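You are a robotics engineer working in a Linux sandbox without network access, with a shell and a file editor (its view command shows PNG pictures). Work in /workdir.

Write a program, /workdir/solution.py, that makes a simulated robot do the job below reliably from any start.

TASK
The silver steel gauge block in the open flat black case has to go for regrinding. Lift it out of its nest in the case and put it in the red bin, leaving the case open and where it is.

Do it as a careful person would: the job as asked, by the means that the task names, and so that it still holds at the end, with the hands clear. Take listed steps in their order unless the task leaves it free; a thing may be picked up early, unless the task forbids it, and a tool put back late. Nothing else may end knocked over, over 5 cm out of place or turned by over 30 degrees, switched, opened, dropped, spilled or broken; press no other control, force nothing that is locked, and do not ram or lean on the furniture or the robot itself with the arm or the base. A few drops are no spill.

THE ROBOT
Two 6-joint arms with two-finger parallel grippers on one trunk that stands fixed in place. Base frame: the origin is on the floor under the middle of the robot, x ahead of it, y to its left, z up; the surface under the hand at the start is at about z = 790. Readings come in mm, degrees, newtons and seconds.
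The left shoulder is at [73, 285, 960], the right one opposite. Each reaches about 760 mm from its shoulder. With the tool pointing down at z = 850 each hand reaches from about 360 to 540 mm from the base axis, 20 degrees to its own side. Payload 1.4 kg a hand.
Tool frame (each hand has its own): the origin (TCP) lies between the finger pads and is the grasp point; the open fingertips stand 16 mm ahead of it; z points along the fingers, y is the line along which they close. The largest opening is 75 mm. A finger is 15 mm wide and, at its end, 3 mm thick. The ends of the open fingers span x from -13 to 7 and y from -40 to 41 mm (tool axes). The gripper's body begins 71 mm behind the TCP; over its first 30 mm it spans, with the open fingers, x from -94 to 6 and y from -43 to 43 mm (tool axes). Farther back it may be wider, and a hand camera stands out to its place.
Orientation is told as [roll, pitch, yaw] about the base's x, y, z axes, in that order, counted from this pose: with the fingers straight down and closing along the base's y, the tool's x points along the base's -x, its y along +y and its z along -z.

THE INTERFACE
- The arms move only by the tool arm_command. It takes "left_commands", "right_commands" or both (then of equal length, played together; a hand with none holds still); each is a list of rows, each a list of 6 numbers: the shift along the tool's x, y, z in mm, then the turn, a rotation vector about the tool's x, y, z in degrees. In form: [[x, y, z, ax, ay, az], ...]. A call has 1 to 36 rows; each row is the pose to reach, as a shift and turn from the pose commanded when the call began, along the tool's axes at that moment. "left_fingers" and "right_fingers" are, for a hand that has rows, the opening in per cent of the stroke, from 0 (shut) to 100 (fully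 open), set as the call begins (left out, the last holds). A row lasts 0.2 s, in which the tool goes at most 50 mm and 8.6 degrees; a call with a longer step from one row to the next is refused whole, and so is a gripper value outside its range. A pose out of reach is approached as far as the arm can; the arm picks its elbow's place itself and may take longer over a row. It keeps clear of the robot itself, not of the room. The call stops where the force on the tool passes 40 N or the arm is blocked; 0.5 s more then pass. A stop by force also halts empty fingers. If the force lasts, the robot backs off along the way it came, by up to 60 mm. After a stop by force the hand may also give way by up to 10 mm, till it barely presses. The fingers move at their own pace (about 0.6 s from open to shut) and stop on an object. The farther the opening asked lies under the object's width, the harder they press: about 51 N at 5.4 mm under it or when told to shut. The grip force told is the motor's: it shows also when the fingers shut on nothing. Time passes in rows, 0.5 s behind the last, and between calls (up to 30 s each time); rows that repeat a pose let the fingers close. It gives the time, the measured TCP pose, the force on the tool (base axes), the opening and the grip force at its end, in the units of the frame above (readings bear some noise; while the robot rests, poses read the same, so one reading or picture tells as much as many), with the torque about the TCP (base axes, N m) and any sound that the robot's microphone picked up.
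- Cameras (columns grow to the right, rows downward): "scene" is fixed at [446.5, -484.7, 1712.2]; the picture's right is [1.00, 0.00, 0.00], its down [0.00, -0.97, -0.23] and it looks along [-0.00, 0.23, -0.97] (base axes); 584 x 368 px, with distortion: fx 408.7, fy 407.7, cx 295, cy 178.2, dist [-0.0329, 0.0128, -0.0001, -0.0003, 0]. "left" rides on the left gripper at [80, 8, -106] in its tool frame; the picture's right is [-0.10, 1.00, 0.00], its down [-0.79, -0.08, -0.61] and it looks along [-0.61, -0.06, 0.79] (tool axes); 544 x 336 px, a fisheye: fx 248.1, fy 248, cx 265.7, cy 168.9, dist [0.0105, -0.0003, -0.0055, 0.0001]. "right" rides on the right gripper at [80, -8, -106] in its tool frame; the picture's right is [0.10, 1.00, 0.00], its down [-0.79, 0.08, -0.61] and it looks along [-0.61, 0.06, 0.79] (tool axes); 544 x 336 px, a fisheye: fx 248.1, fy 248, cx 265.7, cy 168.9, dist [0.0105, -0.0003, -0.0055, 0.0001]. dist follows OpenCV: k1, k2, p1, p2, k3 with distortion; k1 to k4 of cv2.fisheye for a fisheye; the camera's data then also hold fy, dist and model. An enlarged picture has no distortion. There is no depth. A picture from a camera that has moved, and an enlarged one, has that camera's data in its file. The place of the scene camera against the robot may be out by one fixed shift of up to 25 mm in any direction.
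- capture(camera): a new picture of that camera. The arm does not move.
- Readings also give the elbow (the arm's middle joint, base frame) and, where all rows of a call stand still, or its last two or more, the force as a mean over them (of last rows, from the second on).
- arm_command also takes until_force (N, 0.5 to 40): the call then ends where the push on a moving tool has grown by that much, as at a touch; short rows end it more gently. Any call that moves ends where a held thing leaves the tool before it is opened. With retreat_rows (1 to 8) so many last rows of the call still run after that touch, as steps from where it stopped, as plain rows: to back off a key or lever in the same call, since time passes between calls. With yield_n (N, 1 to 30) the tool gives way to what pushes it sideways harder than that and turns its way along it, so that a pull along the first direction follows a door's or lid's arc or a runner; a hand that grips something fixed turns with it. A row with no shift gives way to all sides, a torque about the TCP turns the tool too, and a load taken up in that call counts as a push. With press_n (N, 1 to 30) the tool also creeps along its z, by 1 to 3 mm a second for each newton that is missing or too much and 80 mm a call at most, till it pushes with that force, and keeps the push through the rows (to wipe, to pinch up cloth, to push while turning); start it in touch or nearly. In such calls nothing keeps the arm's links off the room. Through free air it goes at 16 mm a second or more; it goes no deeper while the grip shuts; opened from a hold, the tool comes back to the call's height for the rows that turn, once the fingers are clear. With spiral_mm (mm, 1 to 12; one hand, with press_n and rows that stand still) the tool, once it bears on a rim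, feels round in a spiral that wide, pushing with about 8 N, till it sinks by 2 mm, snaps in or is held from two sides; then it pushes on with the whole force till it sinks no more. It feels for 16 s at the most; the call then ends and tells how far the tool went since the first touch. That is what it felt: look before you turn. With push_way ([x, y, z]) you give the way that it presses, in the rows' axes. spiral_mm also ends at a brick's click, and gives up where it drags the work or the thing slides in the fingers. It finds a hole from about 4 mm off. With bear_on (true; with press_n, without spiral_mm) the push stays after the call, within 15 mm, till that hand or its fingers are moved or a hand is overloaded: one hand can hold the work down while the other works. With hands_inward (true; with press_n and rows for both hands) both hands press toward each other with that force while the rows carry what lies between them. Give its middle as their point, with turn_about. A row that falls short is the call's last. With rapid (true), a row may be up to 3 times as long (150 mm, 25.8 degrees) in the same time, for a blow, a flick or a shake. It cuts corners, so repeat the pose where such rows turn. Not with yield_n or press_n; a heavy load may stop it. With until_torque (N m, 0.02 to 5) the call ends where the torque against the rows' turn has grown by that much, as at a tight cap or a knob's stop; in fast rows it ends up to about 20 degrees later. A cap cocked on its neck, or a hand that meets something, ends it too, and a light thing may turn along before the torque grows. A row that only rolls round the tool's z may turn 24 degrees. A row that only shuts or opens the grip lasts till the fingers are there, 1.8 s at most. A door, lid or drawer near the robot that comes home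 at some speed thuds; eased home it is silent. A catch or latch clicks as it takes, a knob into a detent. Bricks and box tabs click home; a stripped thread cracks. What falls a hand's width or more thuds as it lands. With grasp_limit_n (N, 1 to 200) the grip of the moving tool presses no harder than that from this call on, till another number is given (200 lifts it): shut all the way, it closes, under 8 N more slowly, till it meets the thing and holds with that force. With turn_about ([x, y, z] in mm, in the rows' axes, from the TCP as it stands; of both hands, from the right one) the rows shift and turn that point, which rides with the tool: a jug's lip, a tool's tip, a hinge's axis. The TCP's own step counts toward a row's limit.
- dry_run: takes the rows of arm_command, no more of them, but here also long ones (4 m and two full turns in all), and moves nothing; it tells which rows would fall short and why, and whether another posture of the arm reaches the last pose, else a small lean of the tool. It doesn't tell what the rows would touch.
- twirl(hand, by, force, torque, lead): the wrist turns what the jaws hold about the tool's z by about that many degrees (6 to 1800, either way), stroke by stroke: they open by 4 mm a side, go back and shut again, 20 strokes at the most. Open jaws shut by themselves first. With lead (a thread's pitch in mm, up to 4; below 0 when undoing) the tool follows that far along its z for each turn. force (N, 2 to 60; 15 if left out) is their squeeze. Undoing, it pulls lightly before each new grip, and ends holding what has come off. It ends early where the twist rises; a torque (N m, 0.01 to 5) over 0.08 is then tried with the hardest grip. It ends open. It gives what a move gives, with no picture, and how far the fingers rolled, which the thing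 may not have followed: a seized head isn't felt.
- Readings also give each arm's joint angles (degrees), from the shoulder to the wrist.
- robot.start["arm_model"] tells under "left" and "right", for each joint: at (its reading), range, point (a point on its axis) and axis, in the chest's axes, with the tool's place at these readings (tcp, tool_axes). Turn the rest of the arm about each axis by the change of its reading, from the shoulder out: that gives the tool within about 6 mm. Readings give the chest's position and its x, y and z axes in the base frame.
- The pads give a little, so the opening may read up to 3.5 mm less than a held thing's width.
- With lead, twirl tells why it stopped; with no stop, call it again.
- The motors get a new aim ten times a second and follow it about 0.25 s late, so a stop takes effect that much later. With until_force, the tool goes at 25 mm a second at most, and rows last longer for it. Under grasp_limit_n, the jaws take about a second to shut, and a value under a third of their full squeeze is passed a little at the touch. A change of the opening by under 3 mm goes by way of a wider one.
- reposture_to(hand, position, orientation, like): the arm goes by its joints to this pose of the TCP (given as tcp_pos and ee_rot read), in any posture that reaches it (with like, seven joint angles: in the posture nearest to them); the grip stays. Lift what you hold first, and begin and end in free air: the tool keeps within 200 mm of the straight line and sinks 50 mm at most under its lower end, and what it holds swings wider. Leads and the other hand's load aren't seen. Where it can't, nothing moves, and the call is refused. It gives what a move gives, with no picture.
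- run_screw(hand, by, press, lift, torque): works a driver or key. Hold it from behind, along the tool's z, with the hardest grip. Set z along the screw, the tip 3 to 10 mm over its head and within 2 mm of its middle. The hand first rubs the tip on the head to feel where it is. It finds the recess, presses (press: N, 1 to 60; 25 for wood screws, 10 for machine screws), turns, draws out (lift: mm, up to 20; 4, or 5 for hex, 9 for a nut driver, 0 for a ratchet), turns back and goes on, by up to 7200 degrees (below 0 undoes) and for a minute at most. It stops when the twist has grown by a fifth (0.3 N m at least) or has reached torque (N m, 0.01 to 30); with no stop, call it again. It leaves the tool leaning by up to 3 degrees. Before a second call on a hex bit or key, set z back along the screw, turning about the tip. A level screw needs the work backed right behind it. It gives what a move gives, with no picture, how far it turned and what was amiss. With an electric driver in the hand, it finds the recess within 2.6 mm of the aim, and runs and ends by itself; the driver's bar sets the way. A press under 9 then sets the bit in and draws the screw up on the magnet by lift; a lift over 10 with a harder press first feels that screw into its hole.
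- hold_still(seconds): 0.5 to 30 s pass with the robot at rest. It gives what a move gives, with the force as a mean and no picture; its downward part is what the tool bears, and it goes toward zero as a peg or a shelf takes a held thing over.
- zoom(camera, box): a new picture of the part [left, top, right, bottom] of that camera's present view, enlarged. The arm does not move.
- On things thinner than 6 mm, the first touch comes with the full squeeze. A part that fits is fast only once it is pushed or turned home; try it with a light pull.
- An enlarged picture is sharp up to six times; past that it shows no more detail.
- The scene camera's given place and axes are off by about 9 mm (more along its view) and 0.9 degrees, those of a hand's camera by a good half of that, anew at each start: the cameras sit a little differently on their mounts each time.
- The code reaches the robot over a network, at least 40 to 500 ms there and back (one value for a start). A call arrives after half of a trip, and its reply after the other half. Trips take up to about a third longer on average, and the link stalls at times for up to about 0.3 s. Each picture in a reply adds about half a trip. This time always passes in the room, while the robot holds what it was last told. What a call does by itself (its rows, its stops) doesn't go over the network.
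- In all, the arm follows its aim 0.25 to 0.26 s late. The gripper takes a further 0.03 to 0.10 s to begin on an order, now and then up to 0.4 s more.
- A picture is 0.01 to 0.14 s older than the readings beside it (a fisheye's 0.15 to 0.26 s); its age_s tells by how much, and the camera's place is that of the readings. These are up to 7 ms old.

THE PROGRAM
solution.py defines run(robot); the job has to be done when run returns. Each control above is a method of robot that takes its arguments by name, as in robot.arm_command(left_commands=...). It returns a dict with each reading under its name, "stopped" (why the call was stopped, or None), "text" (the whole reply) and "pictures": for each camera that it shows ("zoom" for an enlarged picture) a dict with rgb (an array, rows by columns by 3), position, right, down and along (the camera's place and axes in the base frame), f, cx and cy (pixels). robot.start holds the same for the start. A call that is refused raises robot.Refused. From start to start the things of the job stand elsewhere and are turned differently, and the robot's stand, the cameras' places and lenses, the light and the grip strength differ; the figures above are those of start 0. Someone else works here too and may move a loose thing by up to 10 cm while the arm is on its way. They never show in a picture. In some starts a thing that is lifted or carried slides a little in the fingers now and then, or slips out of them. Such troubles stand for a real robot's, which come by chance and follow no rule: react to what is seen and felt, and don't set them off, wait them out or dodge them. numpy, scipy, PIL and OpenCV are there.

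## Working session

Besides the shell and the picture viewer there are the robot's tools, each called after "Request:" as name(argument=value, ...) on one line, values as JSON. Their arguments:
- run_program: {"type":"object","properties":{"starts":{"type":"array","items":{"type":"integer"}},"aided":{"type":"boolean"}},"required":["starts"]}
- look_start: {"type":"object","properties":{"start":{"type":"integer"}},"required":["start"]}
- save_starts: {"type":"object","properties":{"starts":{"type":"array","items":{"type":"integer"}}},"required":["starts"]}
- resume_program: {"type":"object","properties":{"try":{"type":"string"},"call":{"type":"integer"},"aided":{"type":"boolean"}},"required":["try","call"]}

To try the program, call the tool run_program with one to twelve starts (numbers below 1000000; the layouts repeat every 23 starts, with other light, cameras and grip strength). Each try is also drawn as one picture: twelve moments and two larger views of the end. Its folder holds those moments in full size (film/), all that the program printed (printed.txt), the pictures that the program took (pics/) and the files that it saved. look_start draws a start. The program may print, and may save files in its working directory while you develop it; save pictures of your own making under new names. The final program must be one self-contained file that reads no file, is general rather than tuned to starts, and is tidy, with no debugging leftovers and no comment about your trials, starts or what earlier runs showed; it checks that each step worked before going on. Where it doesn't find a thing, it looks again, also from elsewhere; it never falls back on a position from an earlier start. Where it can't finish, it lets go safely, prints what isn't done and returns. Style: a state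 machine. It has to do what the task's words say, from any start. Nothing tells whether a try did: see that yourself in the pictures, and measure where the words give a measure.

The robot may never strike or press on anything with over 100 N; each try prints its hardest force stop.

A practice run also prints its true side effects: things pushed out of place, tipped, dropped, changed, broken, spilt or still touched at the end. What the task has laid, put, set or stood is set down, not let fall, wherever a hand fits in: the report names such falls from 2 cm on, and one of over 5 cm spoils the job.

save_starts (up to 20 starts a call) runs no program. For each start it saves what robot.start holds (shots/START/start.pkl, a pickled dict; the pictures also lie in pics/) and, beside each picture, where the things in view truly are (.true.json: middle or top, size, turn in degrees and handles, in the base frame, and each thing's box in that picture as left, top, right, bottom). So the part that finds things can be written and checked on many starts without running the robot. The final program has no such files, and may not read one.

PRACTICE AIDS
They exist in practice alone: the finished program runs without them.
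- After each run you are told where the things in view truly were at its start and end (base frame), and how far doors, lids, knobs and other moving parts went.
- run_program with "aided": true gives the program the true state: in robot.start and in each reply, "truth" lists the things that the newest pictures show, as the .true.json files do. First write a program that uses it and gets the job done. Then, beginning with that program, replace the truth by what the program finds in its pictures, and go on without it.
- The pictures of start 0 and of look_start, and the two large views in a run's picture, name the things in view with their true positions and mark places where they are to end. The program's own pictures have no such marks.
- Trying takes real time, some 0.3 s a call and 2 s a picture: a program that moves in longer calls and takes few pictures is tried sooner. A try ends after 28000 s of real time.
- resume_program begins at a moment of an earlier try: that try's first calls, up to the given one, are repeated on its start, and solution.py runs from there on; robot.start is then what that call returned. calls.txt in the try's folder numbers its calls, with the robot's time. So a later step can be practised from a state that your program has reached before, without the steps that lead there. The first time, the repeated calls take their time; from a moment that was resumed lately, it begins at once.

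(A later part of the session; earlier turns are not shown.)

```bash
cd /workdir && ls dev && cat dev/build.sh && cat dev/p1_geom.py
```

```text
a.png
build.sh
core.py
draft1.py
grid.py
kin0.py
m0.png
m1.png
m2.png
m3.png
mont.py
p1_geom.py
p2_vision.py
p3_plan.py
p4_job.py
plan0.py
probe_lib.py
showlog.py
t1.py
t10.py
t2.py
t3.py
t4.py
t5.py
t6.py
t7.py
t8.py
t9.py
v1
vis0.py
wrap.py
x_head.py
#!/bin/bash
cd /workdir; cat dev/p1_geom.py dev/p2_vision.py dev/p3_plan.py dev/p4_job.py > solution.py; cp solution.py dev/core.py
[ "$1" = log ] && cat dev/wrap.py >> solution.py
python3 -c "import ast;ast.parse(open('solution.py').read())" && wc -l solution.py
"""Take the steel gauge block out of its open case and set it down in the red bin.

The scene camera gives rough places. The right hand's camera then fits outline models of the
fingers, the case, the block and the bin, so that every close move is made relative to what
the hand itself sees. Lengths are in mm, angles in degrees.
"""
from collections import namedtuple

import cv2
import numpy as np
from scipy.ndimage import map_coordinates, maximum_filter
from scipy.spatial.transform import Rotation

TABLE_Z = 790.0
FLOOR = 4.0                                  # floor of the case and of the bin over the table
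FLAT, ON_SIDE, ON_END = (30.0, 20.0, 9.0), (30.0, 9.0, 20.0), (20.0, 9.0, 30.0)   # block: long, wide, high
TRAY = np.array([44.5, 70.0, 12.6])          # half depth, half length, height; hinge at +x
TRAY_WALL = 4.0
LID_PIVOT = np.array([45.0, 0.0, 14.3])
LID_LENGTH, LID_SLOPE = 90.5, 70.0
BIN_FOOT = np.array([71.0, 114.0])           # half sizes; the low front is at -y
BIN_RIM = np.array([74.5, 116.5])
BIN_INSIDE = np.array([68.0, 110.0])
BIN_HEIGHT, BIN_FRONT, BIN_POST, BIN_LEDGE = 125.0, 70.0, 11.0, 6.0
WORK_AREA = np.array([[330.0, -680.0], [860.0, 130.0]])
CLEAR = BIN_HEIGHT + 50                      # TCP height over the table that clears everything on it


# ---------------------------------------------------------------- geometry

def rotation(vector):
    return Rotation.from_rotvec(vector, degrees=True).as_matrix()


def rotation_vector(matrix):
    return Rotation.from_matrix(matrix).as_rotvec(degrees=True)


class Pose:
    """A rigid frame. Calling it maps points from that frame into its parent."""

    def __init__(self, p=(0, 0, 0), R=None):
        self.p = np.array(p, float)
        self.R = np.eye(3) if R is None else np.array(R, float)

    def __call__(self, points):
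        return np.asarray(points, float) @ self.R.T + self.p

    def __matmul__(self, other):
        return Pose(self(other.p), self.R @ other.R)

    def local(self, points):
        return (np.asarray(points, float) - self.p) @ self.R

    def inverse(self):
        return Pose(-self.R.T @ self.p, self.R.T)

    def nudged(self, step):
        """Shifted by step[:3] and turned about its own origin by step[3:], in parent axes."""
        return Pose(self.p + step[:3], rotation(step[3:]) @ self.R)

    def step_to(self, other):
        return np.r_[other.p - self.p, rotation_vector(other.R @ self.R.T)]

    def slid(self, x, y, yaw=0.0, z=0.0):
        """Shifted along its own axes and turned about its own z."""
        return self @ Pose([x, y, z], rotation([0, 0, yaw]))

    def under(self, point):
        """Slid along its own xy plane to under a point."""
        return self.slid(*self.local(point)[:2])

    def differs(self, other, mm, degrees):
        step = self.step_to(other)
        return np.linalg.norm(step[:3]) > mm or np.linalg.norm(step[3:]) > degrees


class Block(namedtuple("Block", "pose size")):
    """The gauge block: the frame of its upper face, and its size along that frame's axes."""

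    @property
    def corners(self):
        return self.pose(box(self.size[0] / 2, self.size[1] / 2, -self.size[2], 0))

    def seen_from(self, frame):
        return Block(frame.inverse() @ self.pose, self.size)

    def carried_by(self, frame):
        return Block(frame @ self.pose, self.size)


WORK_MIDDLE = Pose([*WORK_AREA.mean(0), TABLE_Z])


def in_work_area(points):
    xy = np.asarray(points)[..., :2]
    return ((xy > WORK_AREA[0]) & (xy < WORK_AREA[1])).all(-1)


def in_tray(case, point):
    return bool((abs(case.local(point)[:2]) < TRAY[:2] - TRAY_WALL).all())


def in_bin(bin_pose, point):
    return bool((abs(bin_pose.local(point)[:2]) < BIN_INSIDE).all())


def rectangle(x, y, z):
    return np.array([[-x, -y, z], [x, -y, z], [x, y, z], [-x, y, z]], float)


def box(x, y, bottom, top):
    return np.vstack([rectangle(x, y, bottom), rectangle(x, y, top)])


def prism(a, b):
    """The faces of the solid between two matching polygons."""
    return [a, b] + [np.array([a[i - 1], a[i], b[i], b[i - 1]]) for i in range(len(a))]


class Shape:
    """An outline model: flat faces, with sample points along their edges."""

    def __init__(self, faces, spacing):
        loops, edges = [], {}
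        for face in faces:
            sides = list(zip(face, np.roll(face, -1, 0)))
            loops.append(np.vstack([np.linspace(a, b, 2 + int(np.linalg.norm(b - a) / 25), endpoint=False)
                                    for a, b in sides]))
            edges.update({frozenset((tuple(a), tuple(b))): (a, b) for a, b in sides})
        points, directions = [], []
        for a, b in edges.values():
            length = np.linalg.norm(b - a)
            shares = np.linspace(0.1, 0.9, max(2, int(length / spacing)))
            points.append(a + np.outer(shares, b - a))
            directions.append(np.tile((b - a) / length, (len(shares), 1)))
        self.points, self.directions = np.vstack(points), np.vstack(directions)
        self.corners = np.unique(np.vstack(faces), axis=0)
        self.loops, self.cuts = np.vstack(loops), np.cumsum([len(loop) for loop in loops])[:-1]

    def mask(self, view, pose, shrink=1):
        """The silhouette in a view, optionally in a picture shrunk by a whole factor."""
        mask = np.zeros((view.height // shrink, view.width // shrink), np.uint8)
        uv = np.clip((view.project(pose(self.loops)) + 0.5) / shrink - 0.5, -2e4, 2e4)
        for loop in np.split(np.round(uv * 8).astype(np.int32), self.cuts):
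            cv2.fillPoly(mask, [loop], 1, shift=3)
        return mask


def bin_faces():
    foot, rim = rectangle(*BIN_FOOT, 0), rectangle(*BIN_RIM, BIN_HEIGHT)
    lip = foot[:2] + (rim[:2] - foot[:2]) * BIN_FRONT / BIN_HEIGHT
    faces = [foot, np.vstack([foot[:2], lip[::-1]]), np.vstack([foot[2:], rim[:1:-1]])]
    for i, j, inward in ((0, 3, BIN_POST), (1, 2, -BIN_POST)):
        wall = np.array([foot[i], foot[j], rim[j], rim[i]])
        faces += prism(wall, wall + [inward, 0, 0])
    return faces


LID = Pose(LID_PIVOT, rotation([0, -LID_SLOPE, 0])).slid(LID_LENGTH / 2, 0)   # z faces the tray
CASE_SHAPE = Shape(prism(rectangle(*TRAY[:2], 0), rectangle(*TRAY))
                   + [LID(rectangle(LID_LENGTH / 2, TRAY[1] + 0.6, 0))], 5)
BIN_SHAPE = Shape(bin_faces(), 6)
TOP_SHAPES = {size: Shape([rectangle(size[0] / 2, size[1] / 2, 0)], 1.2) for size in (FLAT, ON_SIDE, ON_END)}

# A finger from tip to root: z, the x of its straight and of its slanted edge, its thickness.
FINGER = np.array([[16, 7, -3.5, 2.6], [-15, 7.5, -30, 9], [-36, 8, -62, 22], [-43, 8, -94, 28],
                   [-53, 8, -94, 28]], float)
BODY = np.array([rectangle(51, 43, z) + [-43, 0, 0] for z in (-50, -78)])


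def finger_sections(gap, side):
    """The cross sections of one finger in tool axes, from tip to root."""
    inner = side * gap / 2
    return np.array([[[near, inner, z], [far, inner, z], [far, inner + side * thick, z],
                      [near, inner + side * thick, z]] for z, near, far, thick in FINGER])
```

```bash
cd /workdir && cat dev/p2_vision.py
```

```text
# ---------------------------------------------------------------- vision

Fit = namedtuple("Fit", "pose share count")   # share and count of outline points that lie on edges


def sample(image, uv):
    return map_coordinates(image, [uv[..., 1], uv[..., 0]], order=1, mode="nearest")


def grow(mask, pixels):
    return cv2.dilate(mask, cv2.getStructuringElement(cv2.MORPH_ELLIPSE, (2 * pixels + 1,) * 2))


class View:
    """A picture with its camera model and a mask of the pixels that show nothing of the room."""

    def __init__(self, picture):
        rgb = cv2.GaussianBlur(np.asarray(picture["rgb"], np.float32), (0, 0), 0.8)
        self.red, self.green, self.blue = cv2.split(rgb)
        self.height, self.width = self.red.shape
        u, _, v = np.linalg.svd(np.column_stack([picture["right"], picture["down"], picture["along"]]))
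        self.pose = Pose(picture["position"], u @ v)
        self.focal = np.array([picture["f"], picture.get("fy", picture["f"])])
        self.centre = np.array([picture["cx"], picture["cy"]])
        self.fisheye = picture.get("model") == "fisheye"
        self.dist = picture.get("dist", np.zeros(4))
        self.hidden = np.zeros(self.red.shape, np.float32)
        if self.fisheye:
            rows, columns = np.indices(self.red.shape)
            self.hidden[np.hypot(columns - self.centre[0], rows - self.centre[1]) > 1.05 * self.focal[0]] = 1

    def project(self, points):
        q = self.pose.local(points)
        xy, z, k = q[..., :2], q[..., 2:], self.dist
        r = np.maximum(np.linalg.norm(xy, axis=-1, keepdims=True), 1e-9)
        if self.fisheye:
            angle = np.arctan2(r, z)
            s = np.minimum(angle, 1.4) ** 2
            scale = angle / r * (1 + s * (k[0] + s * (k[1] + s * (k[2] + s * k[3]))))
        else:
            z = np.maximum(z, 1.0)
            s = np.minimum((r / z) ** 2, 1.5)
            scale = (1 + s * (k[0] + s * k[1])) / z
        return self.centre + self.focal * xy * scale

    def shows(self, uv, margin=3):
        inside = ((uv > margin) & (uv < np.array([self.width, self.height]) - 1 - margin)).all(-1)
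        return inside & (sample(self.hidden, uv) < 0.5)

    def hide(self, solids, margin):
        """Blank out convex solids, each given by its corners."""
        mask = np.zeros(self.red.shape, np.uint8)
        for corners in solids:
            uv = np.clip(self.project(corners), -2e4, 2e4)
            cv2.fillConvexPoly(mask, cv2.convexHull(np.round(uv).astype(np.int32)), 1)
        self.hidden = np.maximum(self.hidden, grow(mask, margin))

    def from_above(self, image, plane, half, step):
        """The image laid onto a plane, a square round its origin: values, validity, local x and y."""
        x, y = np.meshgrid(*[np.arange(-half, half + step / 2, step)] * 2)
        uv = self.project(plane(np.dstack([x, y, 0 * x])))
        return sample(image, uv), self.shows(uv, 1), x, y

    def warmth(self):
        """Red minus blue, scaled so that the wooden table reads 1 and anything grey near 0."""
        warm = self.red - self.blue
        wood = (warm > 0.35 * self.red) & (self.green - self.blue > 0.45 * warm) & (self.red > 70)
        return warm / (np.median(warm[wood]) if wood.sum() > 100 else 100.0)

    def redness(self):
        return (self.red - 2 * self.green + self.blue) / (self.red + 10)


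def fit_outline(view, shape, pose, image, reaches, spread, contrast, prior=None):
    """Move a shape till its silhouette lies on edges where the image falls towards the outside.

    reaches: the search width in pixels of each round; spread: how far (x, y, z, three angles)
    the pose may plausibly differ from the prior; contrast: the least slope that counts as an edge.
    """
    prior, firmness = prior or pose, np.asarray(spread, float) ** -2
    inliers = np.zeros(1, bool)
    for reach in reaches:
        uv = view.project(pose(shape.points))
        tangent = view.project(pose(shape.points + 0.5 * shape.directions)) - uv
        normal = tangent[:, ::-1] * [1, -1] / np.maximum(np.linalg.norm(tangent, axis=1, keepdims=True), 1e-9)
        mask = shape.mask(view, pose).astype(np.float32)
        side = sample(mask, uv - 1.8 * normal) - sample(mask, uv + 1.8 * normal)
        use = (abs(side) > 0.7) & view.shows(uv)
        if use.sum() < 8:
            return Fit(pose, 0.0, 0)
        points, uv, normal = shape.points[use], uv[use], (normal * np.sign(side)[:, None])[use]

        offsets = np.arange(-reach - 1, reach + 1.1, 0.5)
        probes = uv[:, None] + offsets[:, None] * normal[:, None]
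        profile = sample(image, probes)
        offsets = offsets[2:-2]
        slope = (profile[:, :-4] - profile[:, 4:]) / 2 * view.shows(probes[:, 2:-2], 1)
        peak = np.clip(np.argmax(slope * np.exp(-0.5 * (offsets / reach) ** 2), 1), 1, len(offsets) - 2)
        before, best, after = (slope[np.arange(len(peak)), peak + i] for i in (-1, 0, 1))
        between = 0.5 * (before - after) / np.minimum(before - 2 * best + after, -1e-9)
        miss, found = offsets[peak] + 0.5 * np.clip(between, -1, 1), best > contrast

        jacobian = np.column_stack([((view.project(pose.nudged(0.1 * e)(points)) - uv) * normal).sum(1) / 0.1
                                    for e in np.eye(6)])
        pull, step = pose.step_to(prior), np.zeros(6)
        for scale in np.geomspace(reach, max(0.7, reach / 5), 6):
            weight = 0.3 * found / (scale * (1 + ((miss - jacobian @ step) / scale) ** 2)) ** 2
            step = np.linalg.solve(jacobian.T @ (jacobian * weight[:, None]) + np.diag(firmness),
                                   jacobian.T @ (weight * miss) + firmness * pull)
        pose, inliers = pose.nudged(step), found & (abs(miss - jacobian @ step) < 1.8)
    return Fit(pose, inliers.mean(), int(inliers.sum()))


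def slide_over(view, shape, votes, starts):
    """From each start, slide a shape over the table till it covers the most votes; best first."""
    shrink = 3 if view.fisheye else 2
    small = cv2.resize(votes[:view.height // shrink * shrink, :view.width // shrink * shrink], None,
                       fx=1 / shrink, fy=1 / shrink, interpolation=cv2.INTER_AREA)
    moves = np.vstack([np.diag([1, 1, 0.6]), -np.diag([1, 1, 0.6])])

    def covered(pose):
        return float((small * shape.mask(view, pose, shrink)).sum())

    results = []
    for pose in starts:
        best = covered(pose)
        for step in (24, 10, 4):
            for _ in range(12):
                score, trial = max(((covered(p), p) for p in (pose.slid(*m) for m in step * moves)),
                                   key=lambda item: item[0])
                if score <= best:
                    break
                best, pose = score, trial
        results.append((best, pose))
    return [pose for _, pose in sorted(results, key=lambda item: -item[0])]


def best_outline(view, shape, poses, image, votes):
    """Refine rough poses on the edges and return the fit that covers the most votes, if it is sound."""
    reaches = (16, 12, 8, 6, 4, 3, 3) if view.fisheye else (5, 3, 3)
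    spread = (25, 25, 10, 3, 3, 15) if view.fisheye else (25, 25, 15, 0.7, 0.7, 15)
    fits = [fit_outline(view, shape, pose, image, reaches, spread, 0.04) for pose in poses]
    covered = [votes[shape.mask(view, fit.pose) > 0] for fit in fits]
    fit, inside = max(zip(fits, covered), key=lambda item: item[1].sum())
    sound = fit.count >= 30 and fit.share > (0.72 if view.fisheye else 0.3) and in_work_area(fit.pose.p)
    return fit.pose if sound and (inside > 0.5).sum() > 6 * (inside < -0.5).sum() else None


def bin_images(view):
    """An image that is high on the bin, label included, and each pixel's vote for being bin."""
    redness = view.redness()
    outlines, _ = cv2.findContours((redness > 0.25).astype(np.uint8), cv2.RETR_EXTERNAL, cv2.CHAIN_APPROX_SIMPLE)
    filled = cv2.drawContours(np.zeros(redness.shape, np.uint8), outlines, -1, 1, -1)
    image = np.clip(2.5 * redness, -0.3, 1)
    image[cv2.erode(filled, np.ones((5, 5), np.uint8)) > 0] = 1
    against = np.where(view.fisheye | (view.warmth() > 0.5), -1.0, -0.1)
    return image, (np.where(filled > 0, 1.0, against) * (1 - view.hidden)).astype(np.float32)


def find_bin(view, guess=None):
    """Search the whole view for the red bin."""
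    image, votes = bin_images(view)
    red, valid, x, y = view.from_above(view.redness(), WORK_MIDDLE.slid(0, 0, z=BIN_HEIGHT / 2), 480, 6)
    blob = (red > 0.4) & valid & in_work_area(WORK_MIDDLE(np.dstack([x, y, 0 * x])))
    if blob.sum() < 60:
        return None
    best = np.argmax(cv2.GaussianBlur(blob.astype(np.float32), (0, 0), 10))
    starts = [WORK_MIDDLE.slid(x.flat[best], y.flat[best], yaw) for yaw in range(0, 360, 45)]
    poses = slide_over(view, BIN_SHAPE, votes, starts + ([guess] if guess else []))[:2]
    return best_outline(view, BIN_SHAPE, poses + [poses[0].slid(0, 0, 180)], image, votes)


def shows_front(view, bin_pose):
    """Whether the view tells the bin's low front from its back."""
    votes = bin_images(view)[1]
    as_fitted, reversed_ = (votes[BIN_SHAPE.mask(view, bin_pose.slid(0, 0, yaw)) > 0].sum() for yaw in (0, 180))
    return as_fitted > 1.025 * reversed_


def follow_bin(view, bin_pose, front_known):
    """Refit the bin close to where it was last seen; None if it is not there."""
    image, votes = bin_images(view)
    for yaw in (0,) if front_known else (0, 180):
        fit = fit_outline(view, BIN_SHAPE, bin_pose.slid(0, 0, yaw), image, (24, 16, 12, 8, 6, 4, 3, 3),
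                          (7, 7, 5, 1.5, 1.5, 2), 0.04)
        mask = BIN_SHAPE.mask(view, fit.pose)
        wrong = (votes[mask > 0] < -0.5).sum() + (votes[grow(mask, 30) > mask] > 0.5).sum()
        if fit.share > 0.7 and fit.count >= 30 and wrong < 0.08 * (votes[mask > 0] > 0.5).sum():
            return fit.pose.slid(0, 0, -yaw)
    return None


def black_patches(view):
    """Frames on the table at black patches of the case's size, the clearest first."""
    warmth, valid, x, y = view.from_above(view.warmth(), WORK_MIDDLE, 480, 5)
    red = view.from_above(view.red, WORK_MIDDLE, 480, 5)[0]
    wood = valid & (warmth > 0.6)
    if not wood.any():
        return []
    black = (valid & (warmth < 0.5) & (red < 0.7 * np.median(red[wood]))).astype(np.float32)
    ring = cv2.circle(np.zeros((61, 61), np.float32), (30, 30), 27, 1, 6)
    score = cv2.GaussianBlur(black, (0, 0), 7) - 2 * cv2.filter2D(black, -1, ring / ring.sum())
    score *= in_work_area(WORK_MIDDLE(np.dstack([x, y, 0 * x])))
    peaks = np.flatnonzero((score > 0.3) & (score == maximum_filter(score, 40)))
    return [WORK_MIDDLE.slid(x.flat[i], y.flat[i]) for i in sorted(peaks, key=lambda i: -score.flat[i])]


def fit_case(view, starts):
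    """The open case, from the most promising of some rough poses."""
    votes = (np.clip(5 * (0.45 - view.warmth()), -1, 1) * (1 - view.hidden)).astype(np.float32)
    return best_outline(view, CASE_SHAPE, slide_over(view, CASE_SHAPE, votes, starts)[:4], -view.red / 128, votes)


def find_case(view, around):
    """Search for the open case round a frame on the table."""
    return fit_case(view, [around.slid(0, 0, yaw).slid(x, 0) for yaw in range(0, 360, 45) for x in (-70, -10)])


def follow_case(view, case):
    """Refit the case close to where it was last seen; None if it is not there."""
    pose = fit_case(view, [case])
    return pose if pose and not pose.differs(case, 25, 8) else None


def steel_image(view):
    """The steel's top outshines black plastic, wood and red plastic alike in the blue channel."""
    return np.log(view.blue + 15)


def spot_blocks(view, floor, half, sizes, least=0.12):
    """Rough blocks at bright rectangles on a floor, round its origin, the clearest first."""
    step = 1.0 if half < 150 else 2.0
    u, v = np.meshgrid(*[np.arange(-26, 26.1, step)] * 2)
    yaws, spots = np.arange(0, 180, 12), []
    for size in sizes:
        plane, long, wide = floor.slid(0, 0, z=size[2]), size[0] / 2, size[1] / 2
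        image, valid, x, y = view.from_above(steel_image(view), plane, half, step)
        scores = []
        for yaw in np.radians(yaws):
            a, b = u * np.cos(yaw) + v * np.sin(yaw), v * np.cos(yaw) - u * np.sin(yaw)
            core = (abs(a) < long - 1.5) & (abs(b) < wide - 1.5)
            quarters = [core & (i * a >= 0) & (j * b >= 0) for i in (-1, 1) for j in (-1, 1)]
            borders = [(abs(i * p - edge - 4.5) < 2.6) & (abs(q) < span)
                       for i in (-1, 1) for p, edge, q, span in ((a, long, b, wide), (b, wide, a, long))]
            inner, outer = (np.array([cv2.filter2D(image, -1, part.astype(np.float32) / part.sum()) for part in parts])
                            for parts in (quarters, borders))
            margin = inner.min(0) - outer.max(0)
            scores.append((margin + inner.mean(0) - outer.mean(0)) / 2 * (margin > 0))
        score = np.max(scores, 0) * cv2.erode(valid.astype(np.uint8), np.ones((int(24 / step),) * 2, np.uint8))
        peaks = np.flatnonzero((score > least) & (score == maximum_filter(score, int(30 / step))))
        turn = yaws[np.argmax(scores, 0)]
        spots += [(score.flat[i], Block(plane.slid(x.flat[i], y.flat[i], turn.flat[i]), size)) for i in peaks]
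    return [block for _, block in sorted(spots, key=lambda spot: -spot[0]) if in_work_area(block.pose.p)]


def fit_block(view, rough, level):
    """Fit the block's upper face; level says that its height and tilt are known from the floor."""
    pixels_per_mm = view.focal[0] / np.linalg.norm(rough.pose.p - view.pose.p)
    reaches = np.array([4, 3, 2, 1.2, 0.8, 0.5] if level else [7, 5, 3, 2, 1.2, 0.8, 0.5, 0.4])
    spread = (10, 10, 0.7, 0.3, 0.3, 15) if level else (10, 10, 5, 6, 6, 15)
    return fit_outline(view, TOP_SHAPES[rough.size], rough.pose, steel_image(view),
                       np.maximum(reaches * pixels_per_mm, 2.5).round(), spread, 0.02)


def fit_fingers(view, tool, gap):
    """Fit the fingertips' outline against the table or the bin; None if it is not clear."""
    fingers = [finger_sections(gap, side) for side in (-1, 1)]
    shape = Shape([face for sections in fingers for face in prism(*sections[:2])], 1.5)
    ends = shape.points[:, 2] > FINGER[1, 0] + 1
    shape.points, shape.directions = shape.points[ends], shape.directions[ends]
    image, spread = -view.warmth() - view.red / 256, (5, 5, 5, 0.5, 0.5, 0.5)
    starts = [tool.slid(x, y) for x in (-7, 0, 7) for y in (-6, 0, 6)]
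    fit = max((fit_outline(view, shape, start, image, (10, 8, 6, 4, 3, 3), spread, 0.08, tool) for start in starts),
              key=lambda fit: fit.count)
    return fit if fit.share > 0.8 and fit.count >= 30 else None


def hand_solids(gap, holding):
    """Convex pieces, in tool axes, that cover what the hand camera sees of the hand."""
    solids = [BODY.reshape(-1, 3)]
    for side in (-1, 1):
        sections = finger_sections(gap, side)
        solids += [np.vstack(pair) for pair in zip(sections, sections[1:])]
    if holding:
        solids.append(box(20, gap / 2, -4, 30) + [2, 0, 0])
    return solids
```

```bash
cd /workdir && cat dev/p3_plan.py
```

```text
# ---------------------------------------------------------------- reach and planning

ARM_BASE = np.array([60.0, -300.0, 960.0])   # on the right arm's first axis, at shoulder height
SHOULDER_OUT, UPPER_ARM, FOREARM, FOREARM_BEND, WRIST_LINK = 20.0, 264.0, 252.2, 13.8, 74.0
WRIST = np.array([-44.0, 0.0, -166.3])       # where the last two axes meet, in tool axes
WRIST_MOTOR_OUT, WRIST_MOTOR_RADIUS = 70.0, 36.0
DOWN = np.diag([-1.0, 1.0, -1.0])            # the tool pointing down, closing along y
PAD = np.array([2.0, 0.0, 11.0])             # the middle of the pads' hold on a low thing
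NEAR = 24.0                                  # height of the last look over the grasp
RELEASE_OPENING = 12.0
STAGES = 8

Plan = namedtuple("Plan", "poses gap cost clearance")   # poses: goal to entry, in the thing's frame


def short(value, wanted):
    return np.maximum(wanted - value, 0)


def unit(vectors):
    return vectors / np.linalg.norm(vectors, axis=-1, keepdims=True)


def bearing(points):
    return np.degrees(np.arctan2(points[..., 1] - ARM_BASE[1], points[..., 0] - ARM_BASE[0]))


def attitude(heading, tilt, lean, roll):
    """Tool axes for fingers tilted along a heading, leant across it and rolled about themselves."""
    heading, tilt, lean, roll = np.broadcast_arrays(heading, tilt, lean, roll)
    aim = Rotation.from_euler("ZYX", np.stack([heading, -tilt, lean], -1).reshape(-1, 3), degrees=True)
    spin = Rotation.from_euler("z", -roll.reshape(-1, 1), degrees=True)
    return (aim * spin).as_matrix().reshape(tilt.shape + (3, 3)) @ DOWN


def pose_at(stance):
    """The pose for a stance: x, y, z, then tilt, lean and roll as seen from the arm's base."""
    stance = np.asarray(stance, float)
    return Pose(stance[:3], attitude(bearing(stance), *stance[3:]))


def stance_of(pose):
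    turn = Rotation.from_matrix(rotation([0, 0, -bearing(pose.p)]) @ pose.R @ DOWN)
    return np.r_[pose.p, turn.as_euler("YXZ", degrees=True) * [-1, 1, -1]]


def wrist_of(p, R):
    """The wrist's place, the normal of the arm's plane, and the way the wrist's motor stands out."""
    wrist = p + R @ WRIST
    across = unit(np.cross([0, 0, 1], wrist - ARM_BASE))
    return wrist, across, unit(np.cross(R[..., 2], across))


def strain(p, R):
    """How far poses lie beyond the right arm's easy reach, roughly in mm; 0 within it."""
    wrist, across, ahead = wrist_of(p, R)
    pitch = np.arctan2(ahead[..., 2], np.cross(ahead, across)[..., 2])
    lean = np.degrees(np.arcsin(np.clip((R[..., 2] * across).sum(-1), -1, 1)))
    roll = np.degrees(np.arccos(np.clip(-(R[..., 0] * ahead).sum(-1), -1, 1)))
    out = np.linalg.norm((wrist - ARM_BASE)[..., :2], axis=-1) - WRIST_LINK * np.sin(pitch) - SHOULDER_OUT
    up = wrist[..., 2] - ARM_BASE[2] + WRIST_LINK * np.cos(pitch)
    span = np.hypot(out, up)
    forearm = np.arctan2(out, up) + np.arccos(np.clip((FOREARM ** 2 + span ** 2 - UPPER_ARM ** 2)
                                                      / (2 * FOREARM * span), -1, 1))
    bend = 180 - np.degrees(pitch + forearm) - FOREARM_BEND
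    return (short(502, span) + short(span, 250)
            + 3 * (short(82, abs(bend)) + short(108, roll) + short(65, abs(lean))))


def hand_spheres():
    """The shut hand as spheres in tool axes: centres, radii, and how each shifts per mm of opening."""
    def chain(corners, radius, side, spacing):
        points = np.vstack([np.linspace(a, b, 1 + int(np.linalg.norm(np.subtract(b, a)) / spacing), endpoint=False)
                            for a, b in zip(corners, corners[1:])])
        return np.column_stack([points, np.full(len(points), radius), np.full(len(points), side)])

    parts = [chain(np.vstack([plate, plate[0]]), 0, 0, 17) for plate in BODY]
    for side in (-1, 1):
        sections = finger_sections(0, side)
        parts.append(chain(np.vstack([sections[::-1, 3], sections[:, 2], sections[-1, 3]]), 0, side, 11))
    parts.append(chain([(-44, 0, -85), (-44, 0, -150)], 30, 0, 18))                    # motor
    parts.append(chain([(-10, -3, -117), (80, -8, -115)], 6, 0, 13))                   # camera rod
    parts.append([(86, -8, -114, 16, 0), (-80, 0, -92, 17, 0), (*WRIST, 38, 0), (-44, 0, -200, 40, 0)])
    spheres = np.vstack(parts).astype(np.float32)
    return spheres[:, :3], spheres[:, 3], spheres[:, 4:] * np.float32([0, 0.5, 0])


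HAND, HAND_RADII, HAND_PER_GAP = hand_spheres()
FINGERTIPS = HAND[:, 2] > 15


def room(distance, frame, p, R, points, radii):
    """The clearance at each pose between a solid, given in a frame, and spheres on the tool or its wrist."""
    turn = np.swapaxes(frame.R.T @ R, -1, -2).astype(np.float32)
    centres = points.astype(np.float32) @ turn + frame.local(p)[..., None, :].astype(np.float32)
    wrist, _, ahead = wrist_of(p, R)
    motor = distance(frame.local(wrist + WRIST_MOTOR_OUT * ahead)) - WRIST_MOTOR_RADIUS
    return np.minimum((distance(centres) - radii).min(-1), motor)


def corner_distance(*beyond):
    """Signed distance to the solid in which all the given coordinates are negative."""
    outside = np.sqrt(sum(np.maximum(b, 0) ** 2 for b in beyond))
    return outside + np.minimum(np.maximum.reduce(beyond), 0)


def above_floor(points):
    return points[..., 2]


def outside_bin(points):
    x, y, z = np.moveaxis(points, -1, 0)
    return corner_distance(abs(x) - BIN_RIM[0], abs(y) - BIN_RIM[1], z - BIN_HEIGHT)


def inside_bin(points):
    x, y, z = np.moveaxis(points, -1, 0)
    top, side, front = z - BIN_HEIGHT, BIN_INSIDE[0] - abs(x), BIN_INSIDE[1] + y
    return np.minimum.reduce([corner_distance(np.minimum(side, BIN_INSIDE[1] - BIN_LEDGE - y), top),
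                              corner_distance(front, z - BIN_FRONT),
                              corner_distance(front - BIN_LEDGE, side - BIN_LEDGE, top)])


def inside_bin_either_way(points):
    return np.minimum(inside_bin(points), inside_bin(points * np.float32([-1, -1, 1])))


def outside_lid(points):
    x, y, z = np.moveaxis(points, -1, 0)
    return corner_distance(abs(x) - LID_LENGTH / 2 - 3, abs(y) - TRAY[1], abs(z + 5) - 6)


def outside_tray_wall(points):
    x, y, z = np.moveaxis(points, -1, 0)
    across = corner_distance(abs(x) - TRAY[0], abs(y) - TRAY[1])
    return corner_distance(abs(across + TRAY_WALL / 2) - TRAY_WALL / 2, z - TRAY[2])


def minimise(cost, seeds, spread, rounds=22):
    """Cross-entropy search from each seed; cost takes one parameter set a row."""
    rng, results = np.random.default_rng(0), []
    for mean in np.array(seeds, float):
        covariance = np.diag(np.square(spread, dtype=float))
        for _ in range(rounds):
            trials = rng.multivariate_normal(mean, covariance, 160)
            elite = trials[np.argsort(cost(trials))[:24]]
            covariance = 0.6 * covariance + 0.4 * (elite - mean).T @ (elite - mean) / len(elite)
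            mean = elite.mean(0)
        results.append(mean)
    results = np.array(results)
    return results[np.argmin(cost(results))]


def plan_vantage(lens, points, nearest, bin_pose=None):
    """A pose in free air from which the hand camera has the points in clear view, from above.

    lens is a hand view set in tool axes; nearest is the distance wanted from the points;
    bin_pose is given for points on the bin's floor, which must be seen over its rim.
    """
    free = np.pad(grow(lens.hidden, 10)[15:-15, 15:-15] < 0.5, 15)
    depth = cv2.distanceTransform((~free).astype(np.uint8), cv2.DIST_L2, 3)
    middle = points.mean(0)

    def cost(X):
        p, R = X[:, :3], attitude(bearing(X), *X[:, 3:].T)
        uv = lens.project((points - p[:, None]) @ R)
        unseen = sample(depth, uv) + np.linalg.norm(uv - np.clip(uv, 0, [lens.width, lens.height]), axis=-1)
        camera = p + R @ lens.pose.p
        distance = np.linalg.norm(camera - middle, axis=1)
        if bin_pose:
            eye, targets = bin_pose.local(camera)[:, None], bin_pose.local(points)
            at_rim = targets + (eye - targets) * BIN_HEIGHT / np.maximum(eye[..., 2:], BIN_HEIGHT)
            unseen += 2 * short(BIN_INSIDE - 12, abs(at_rim[..., :2])).sum(-1)
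        return (5 * strain(p, R) + 5 * short(p[:, 2], TABLE_Z + CLEAR + 10) + unseen.mean(1)
                + 0.1 * abs(distance - nearest) + 0.3 * np.degrees(np.arccos((camera - middle)[:, 2] / distance))
                + 0.15 * abs(X[:, 4:]).sum(1) + short(40, abs(X[:, 3])))

    seeds = [[middle[0] - 90, middle[1], TABLE_Z + CLEAR + 25, 15, 0, roll] for roll in ((-70, 0, 70) if bin_pose else (0,))]
    return pose_at(minimise(cost, seeds, [50, 40, 25, 10, 8, 15], 30))


def plan_grasp(block, table, case, bin_pose):
    """The best way down to the block: it is pinched deep across a side, the hand tilted clear of lid and bin."""
    floor = table.slid(0, 0, z=table.local(block.corners)[:, 2].min())
    shares = np.r_[0, np.linspace(0, 1, STAGES - 1)]
    rise = np.r_[0, np.linspace(NEAR, CLEAR - 20, STAGES - 1)]
    deepest = min(block.size[2], 18)

    def plan_for(frame, width):
        def path(X):
            tilt, lean, along, slack, shallower, back, aside, more_tilt = X.T[..., None]
            R = attitude(0, tilt + shares * more_tilt, lean, 0)
            points = HAND + HAND_PER_GAP * (width + 2 * slack[..., None])
            tips = (points[:, FINGERTIPS] * R[:, :1, 2]).sum(-1).min(1, keepdims=True)
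            p = np.stack([along - R[:, :1, 0] @ PAD + shares * back, shares * aside - R[:, :1, 1] @ PAD,
                          0 * shares + np.maximum(shallower, 0) - deepest - tips], -1)
            return frame(p) + np.outer(rise, table.R[:, 2]), frame.R @ R, points[:, None]

        def rate(X):
            p, R, points = path(X)
            body = HAND[:, 2] < -20
            tall = np.minimum(room(outside_bin, bin_pose, p, R, points, HAND_RADII),
                              room(above_floor, floor, p, R, points[..., body, :], HAND_RADII[body])).min(1)
            low, sunk = X[:, 3], -room(above_floor, floor, p[:, :1], R[:, :1], points, HAND_RADII)[:, 0]
            if case:
                tall = np.minimum(tall, room(outside_lid, case @ LID, p, R, points, HAND_RADII).min(1))
                low = np.minimum(low, room(outside_tray_wall, case, p, R, points, HAND_RADII).min(1))
            cost = (5 * strain(p, R).max(1) + short(tall, 22) + 6 * short(tall, 8) + 2 * short(low, 9) + 6 * short(low, 2)
                    + 8 * short(1, sunk) + 20 * short(deepest - X[:, 4], 6) + short(9, X[:, 3]) + 0.3 * abs(width - FLAT[1])
                    + abs(X) @ [0.2, 2, 0.8, 0, 40 / deepest, 0.02, 0.02, 0.1])
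            return cost, np.minimum(tall, low) - strain(p, R).max(1) / 4

        best = minimise(lambda X: rate(X)[0], [[25, 0, 0, 6, 0, -40, 0, 0]], [14, 3, 3, 2, 2, 35, 35, 6], 26)[None]
        (p,), (R,), _ = path(best)
        poses = [block.pose.inverse() @ Pose(*pose) for pose in zip(p, R)]
        return Plan(poses, width + 2 * best[0, 3], *np.ravel(rate(best)))

    sides = [(block.pose.slid(0, 0, yaw), block.size[0 if yaw % 180 else 1]) for yaw in (0, 90, 180, 270)]
    outward = unit((block.pose.p - ARM_BASE) * [1, 1, 0])
    return min((plan_for(frame, width) for frame, width in sides if frame.R[:, 0] @ outward > -0.4),
               key=lambda plan: plan.cost)


def plan_release(bin_pose, front_known, held, gap):
    """The best way into the bin, down to where the held block (in tool axes) meets the floor, as flat as may be."""
    points = np.vstack([HAND + HAND_PER_GAP * (gap + RELEASE_OPENING), held.corners])
    radii = np.r_[HAND_RADII, np.zeros(8)].astype(np.float32)
    lowest = np.vstack([(HAND + HAND_PER_GAP * gap)[FINGERTIPS], held.corners])
    outward = bin_pose.R.T @ (bin_pose.p - ARM_BASE)
    heading, shares = np.degrees(np.arctan2(outward[1], outward[0])), np.linspace(0, 1, STAGES)

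    def path(X):
        x, y, above, tilt, lean, roll, dx, dy, more_tilt, more_lean = X.T[..., None]
        R = attitude(heading, tilt + shares * more_tilt, lean + shares * more_lean, roll)
        z = FLOOR + np.maximum(above, 0) - (R[:, 0, 2] @ lowest.T).min(1, keepdims=True)
        return np.stack([x + shares * dx, y + shares * dy, z + shares * (CLEAR - z)], -1), R

    def rate(X):
        p, R = path(X)
        drop = p[:, 0, 2] + R[:, 0, 2] @ held.corners.mean(0) - FLOOR - FLAT[2] / 2
        p, R = bin_pose(p), bin_pose.R @ R
        free = room(inside_bin if front_known else inside_bin_either_way, bin_pose, p, R, points, radii)
        cost = (5 * strain(p, R).max(1) + 6 * short(free.min(1), 8) + 1.5 * short(free.min(1), 16)
                + 0.4 * short(free.min(1), 22) + 0.3 * short(free, 25).mean(1) + 0.7 * drop + 2 * short(13, drop)
                + abs(X) @ [0, 0.01, 0.6, 0, 0.08, 0.02, 0.02, 0.02, 0.05, 0.05])
        return cost, free.min(1) - strain(p, R).max(1) / 4

    seeds = [[0, 0, 0, 20, 0, roll, 0, 0, 5, 0] for roll in (-90, -45, 0, 45, 90)]
    best = minimise(lambda X: rate(X)[0], seeds, [25, 40, 6, 12, 10, 20, 25, 25, 8, 6], 26)[None]
    (p,), (R,) = path(best)
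    return Plan([Pose(*pose) for pose in zip(p, R)], gap + RELEASE_OPENING, *np.ravel(rate(best)))
```

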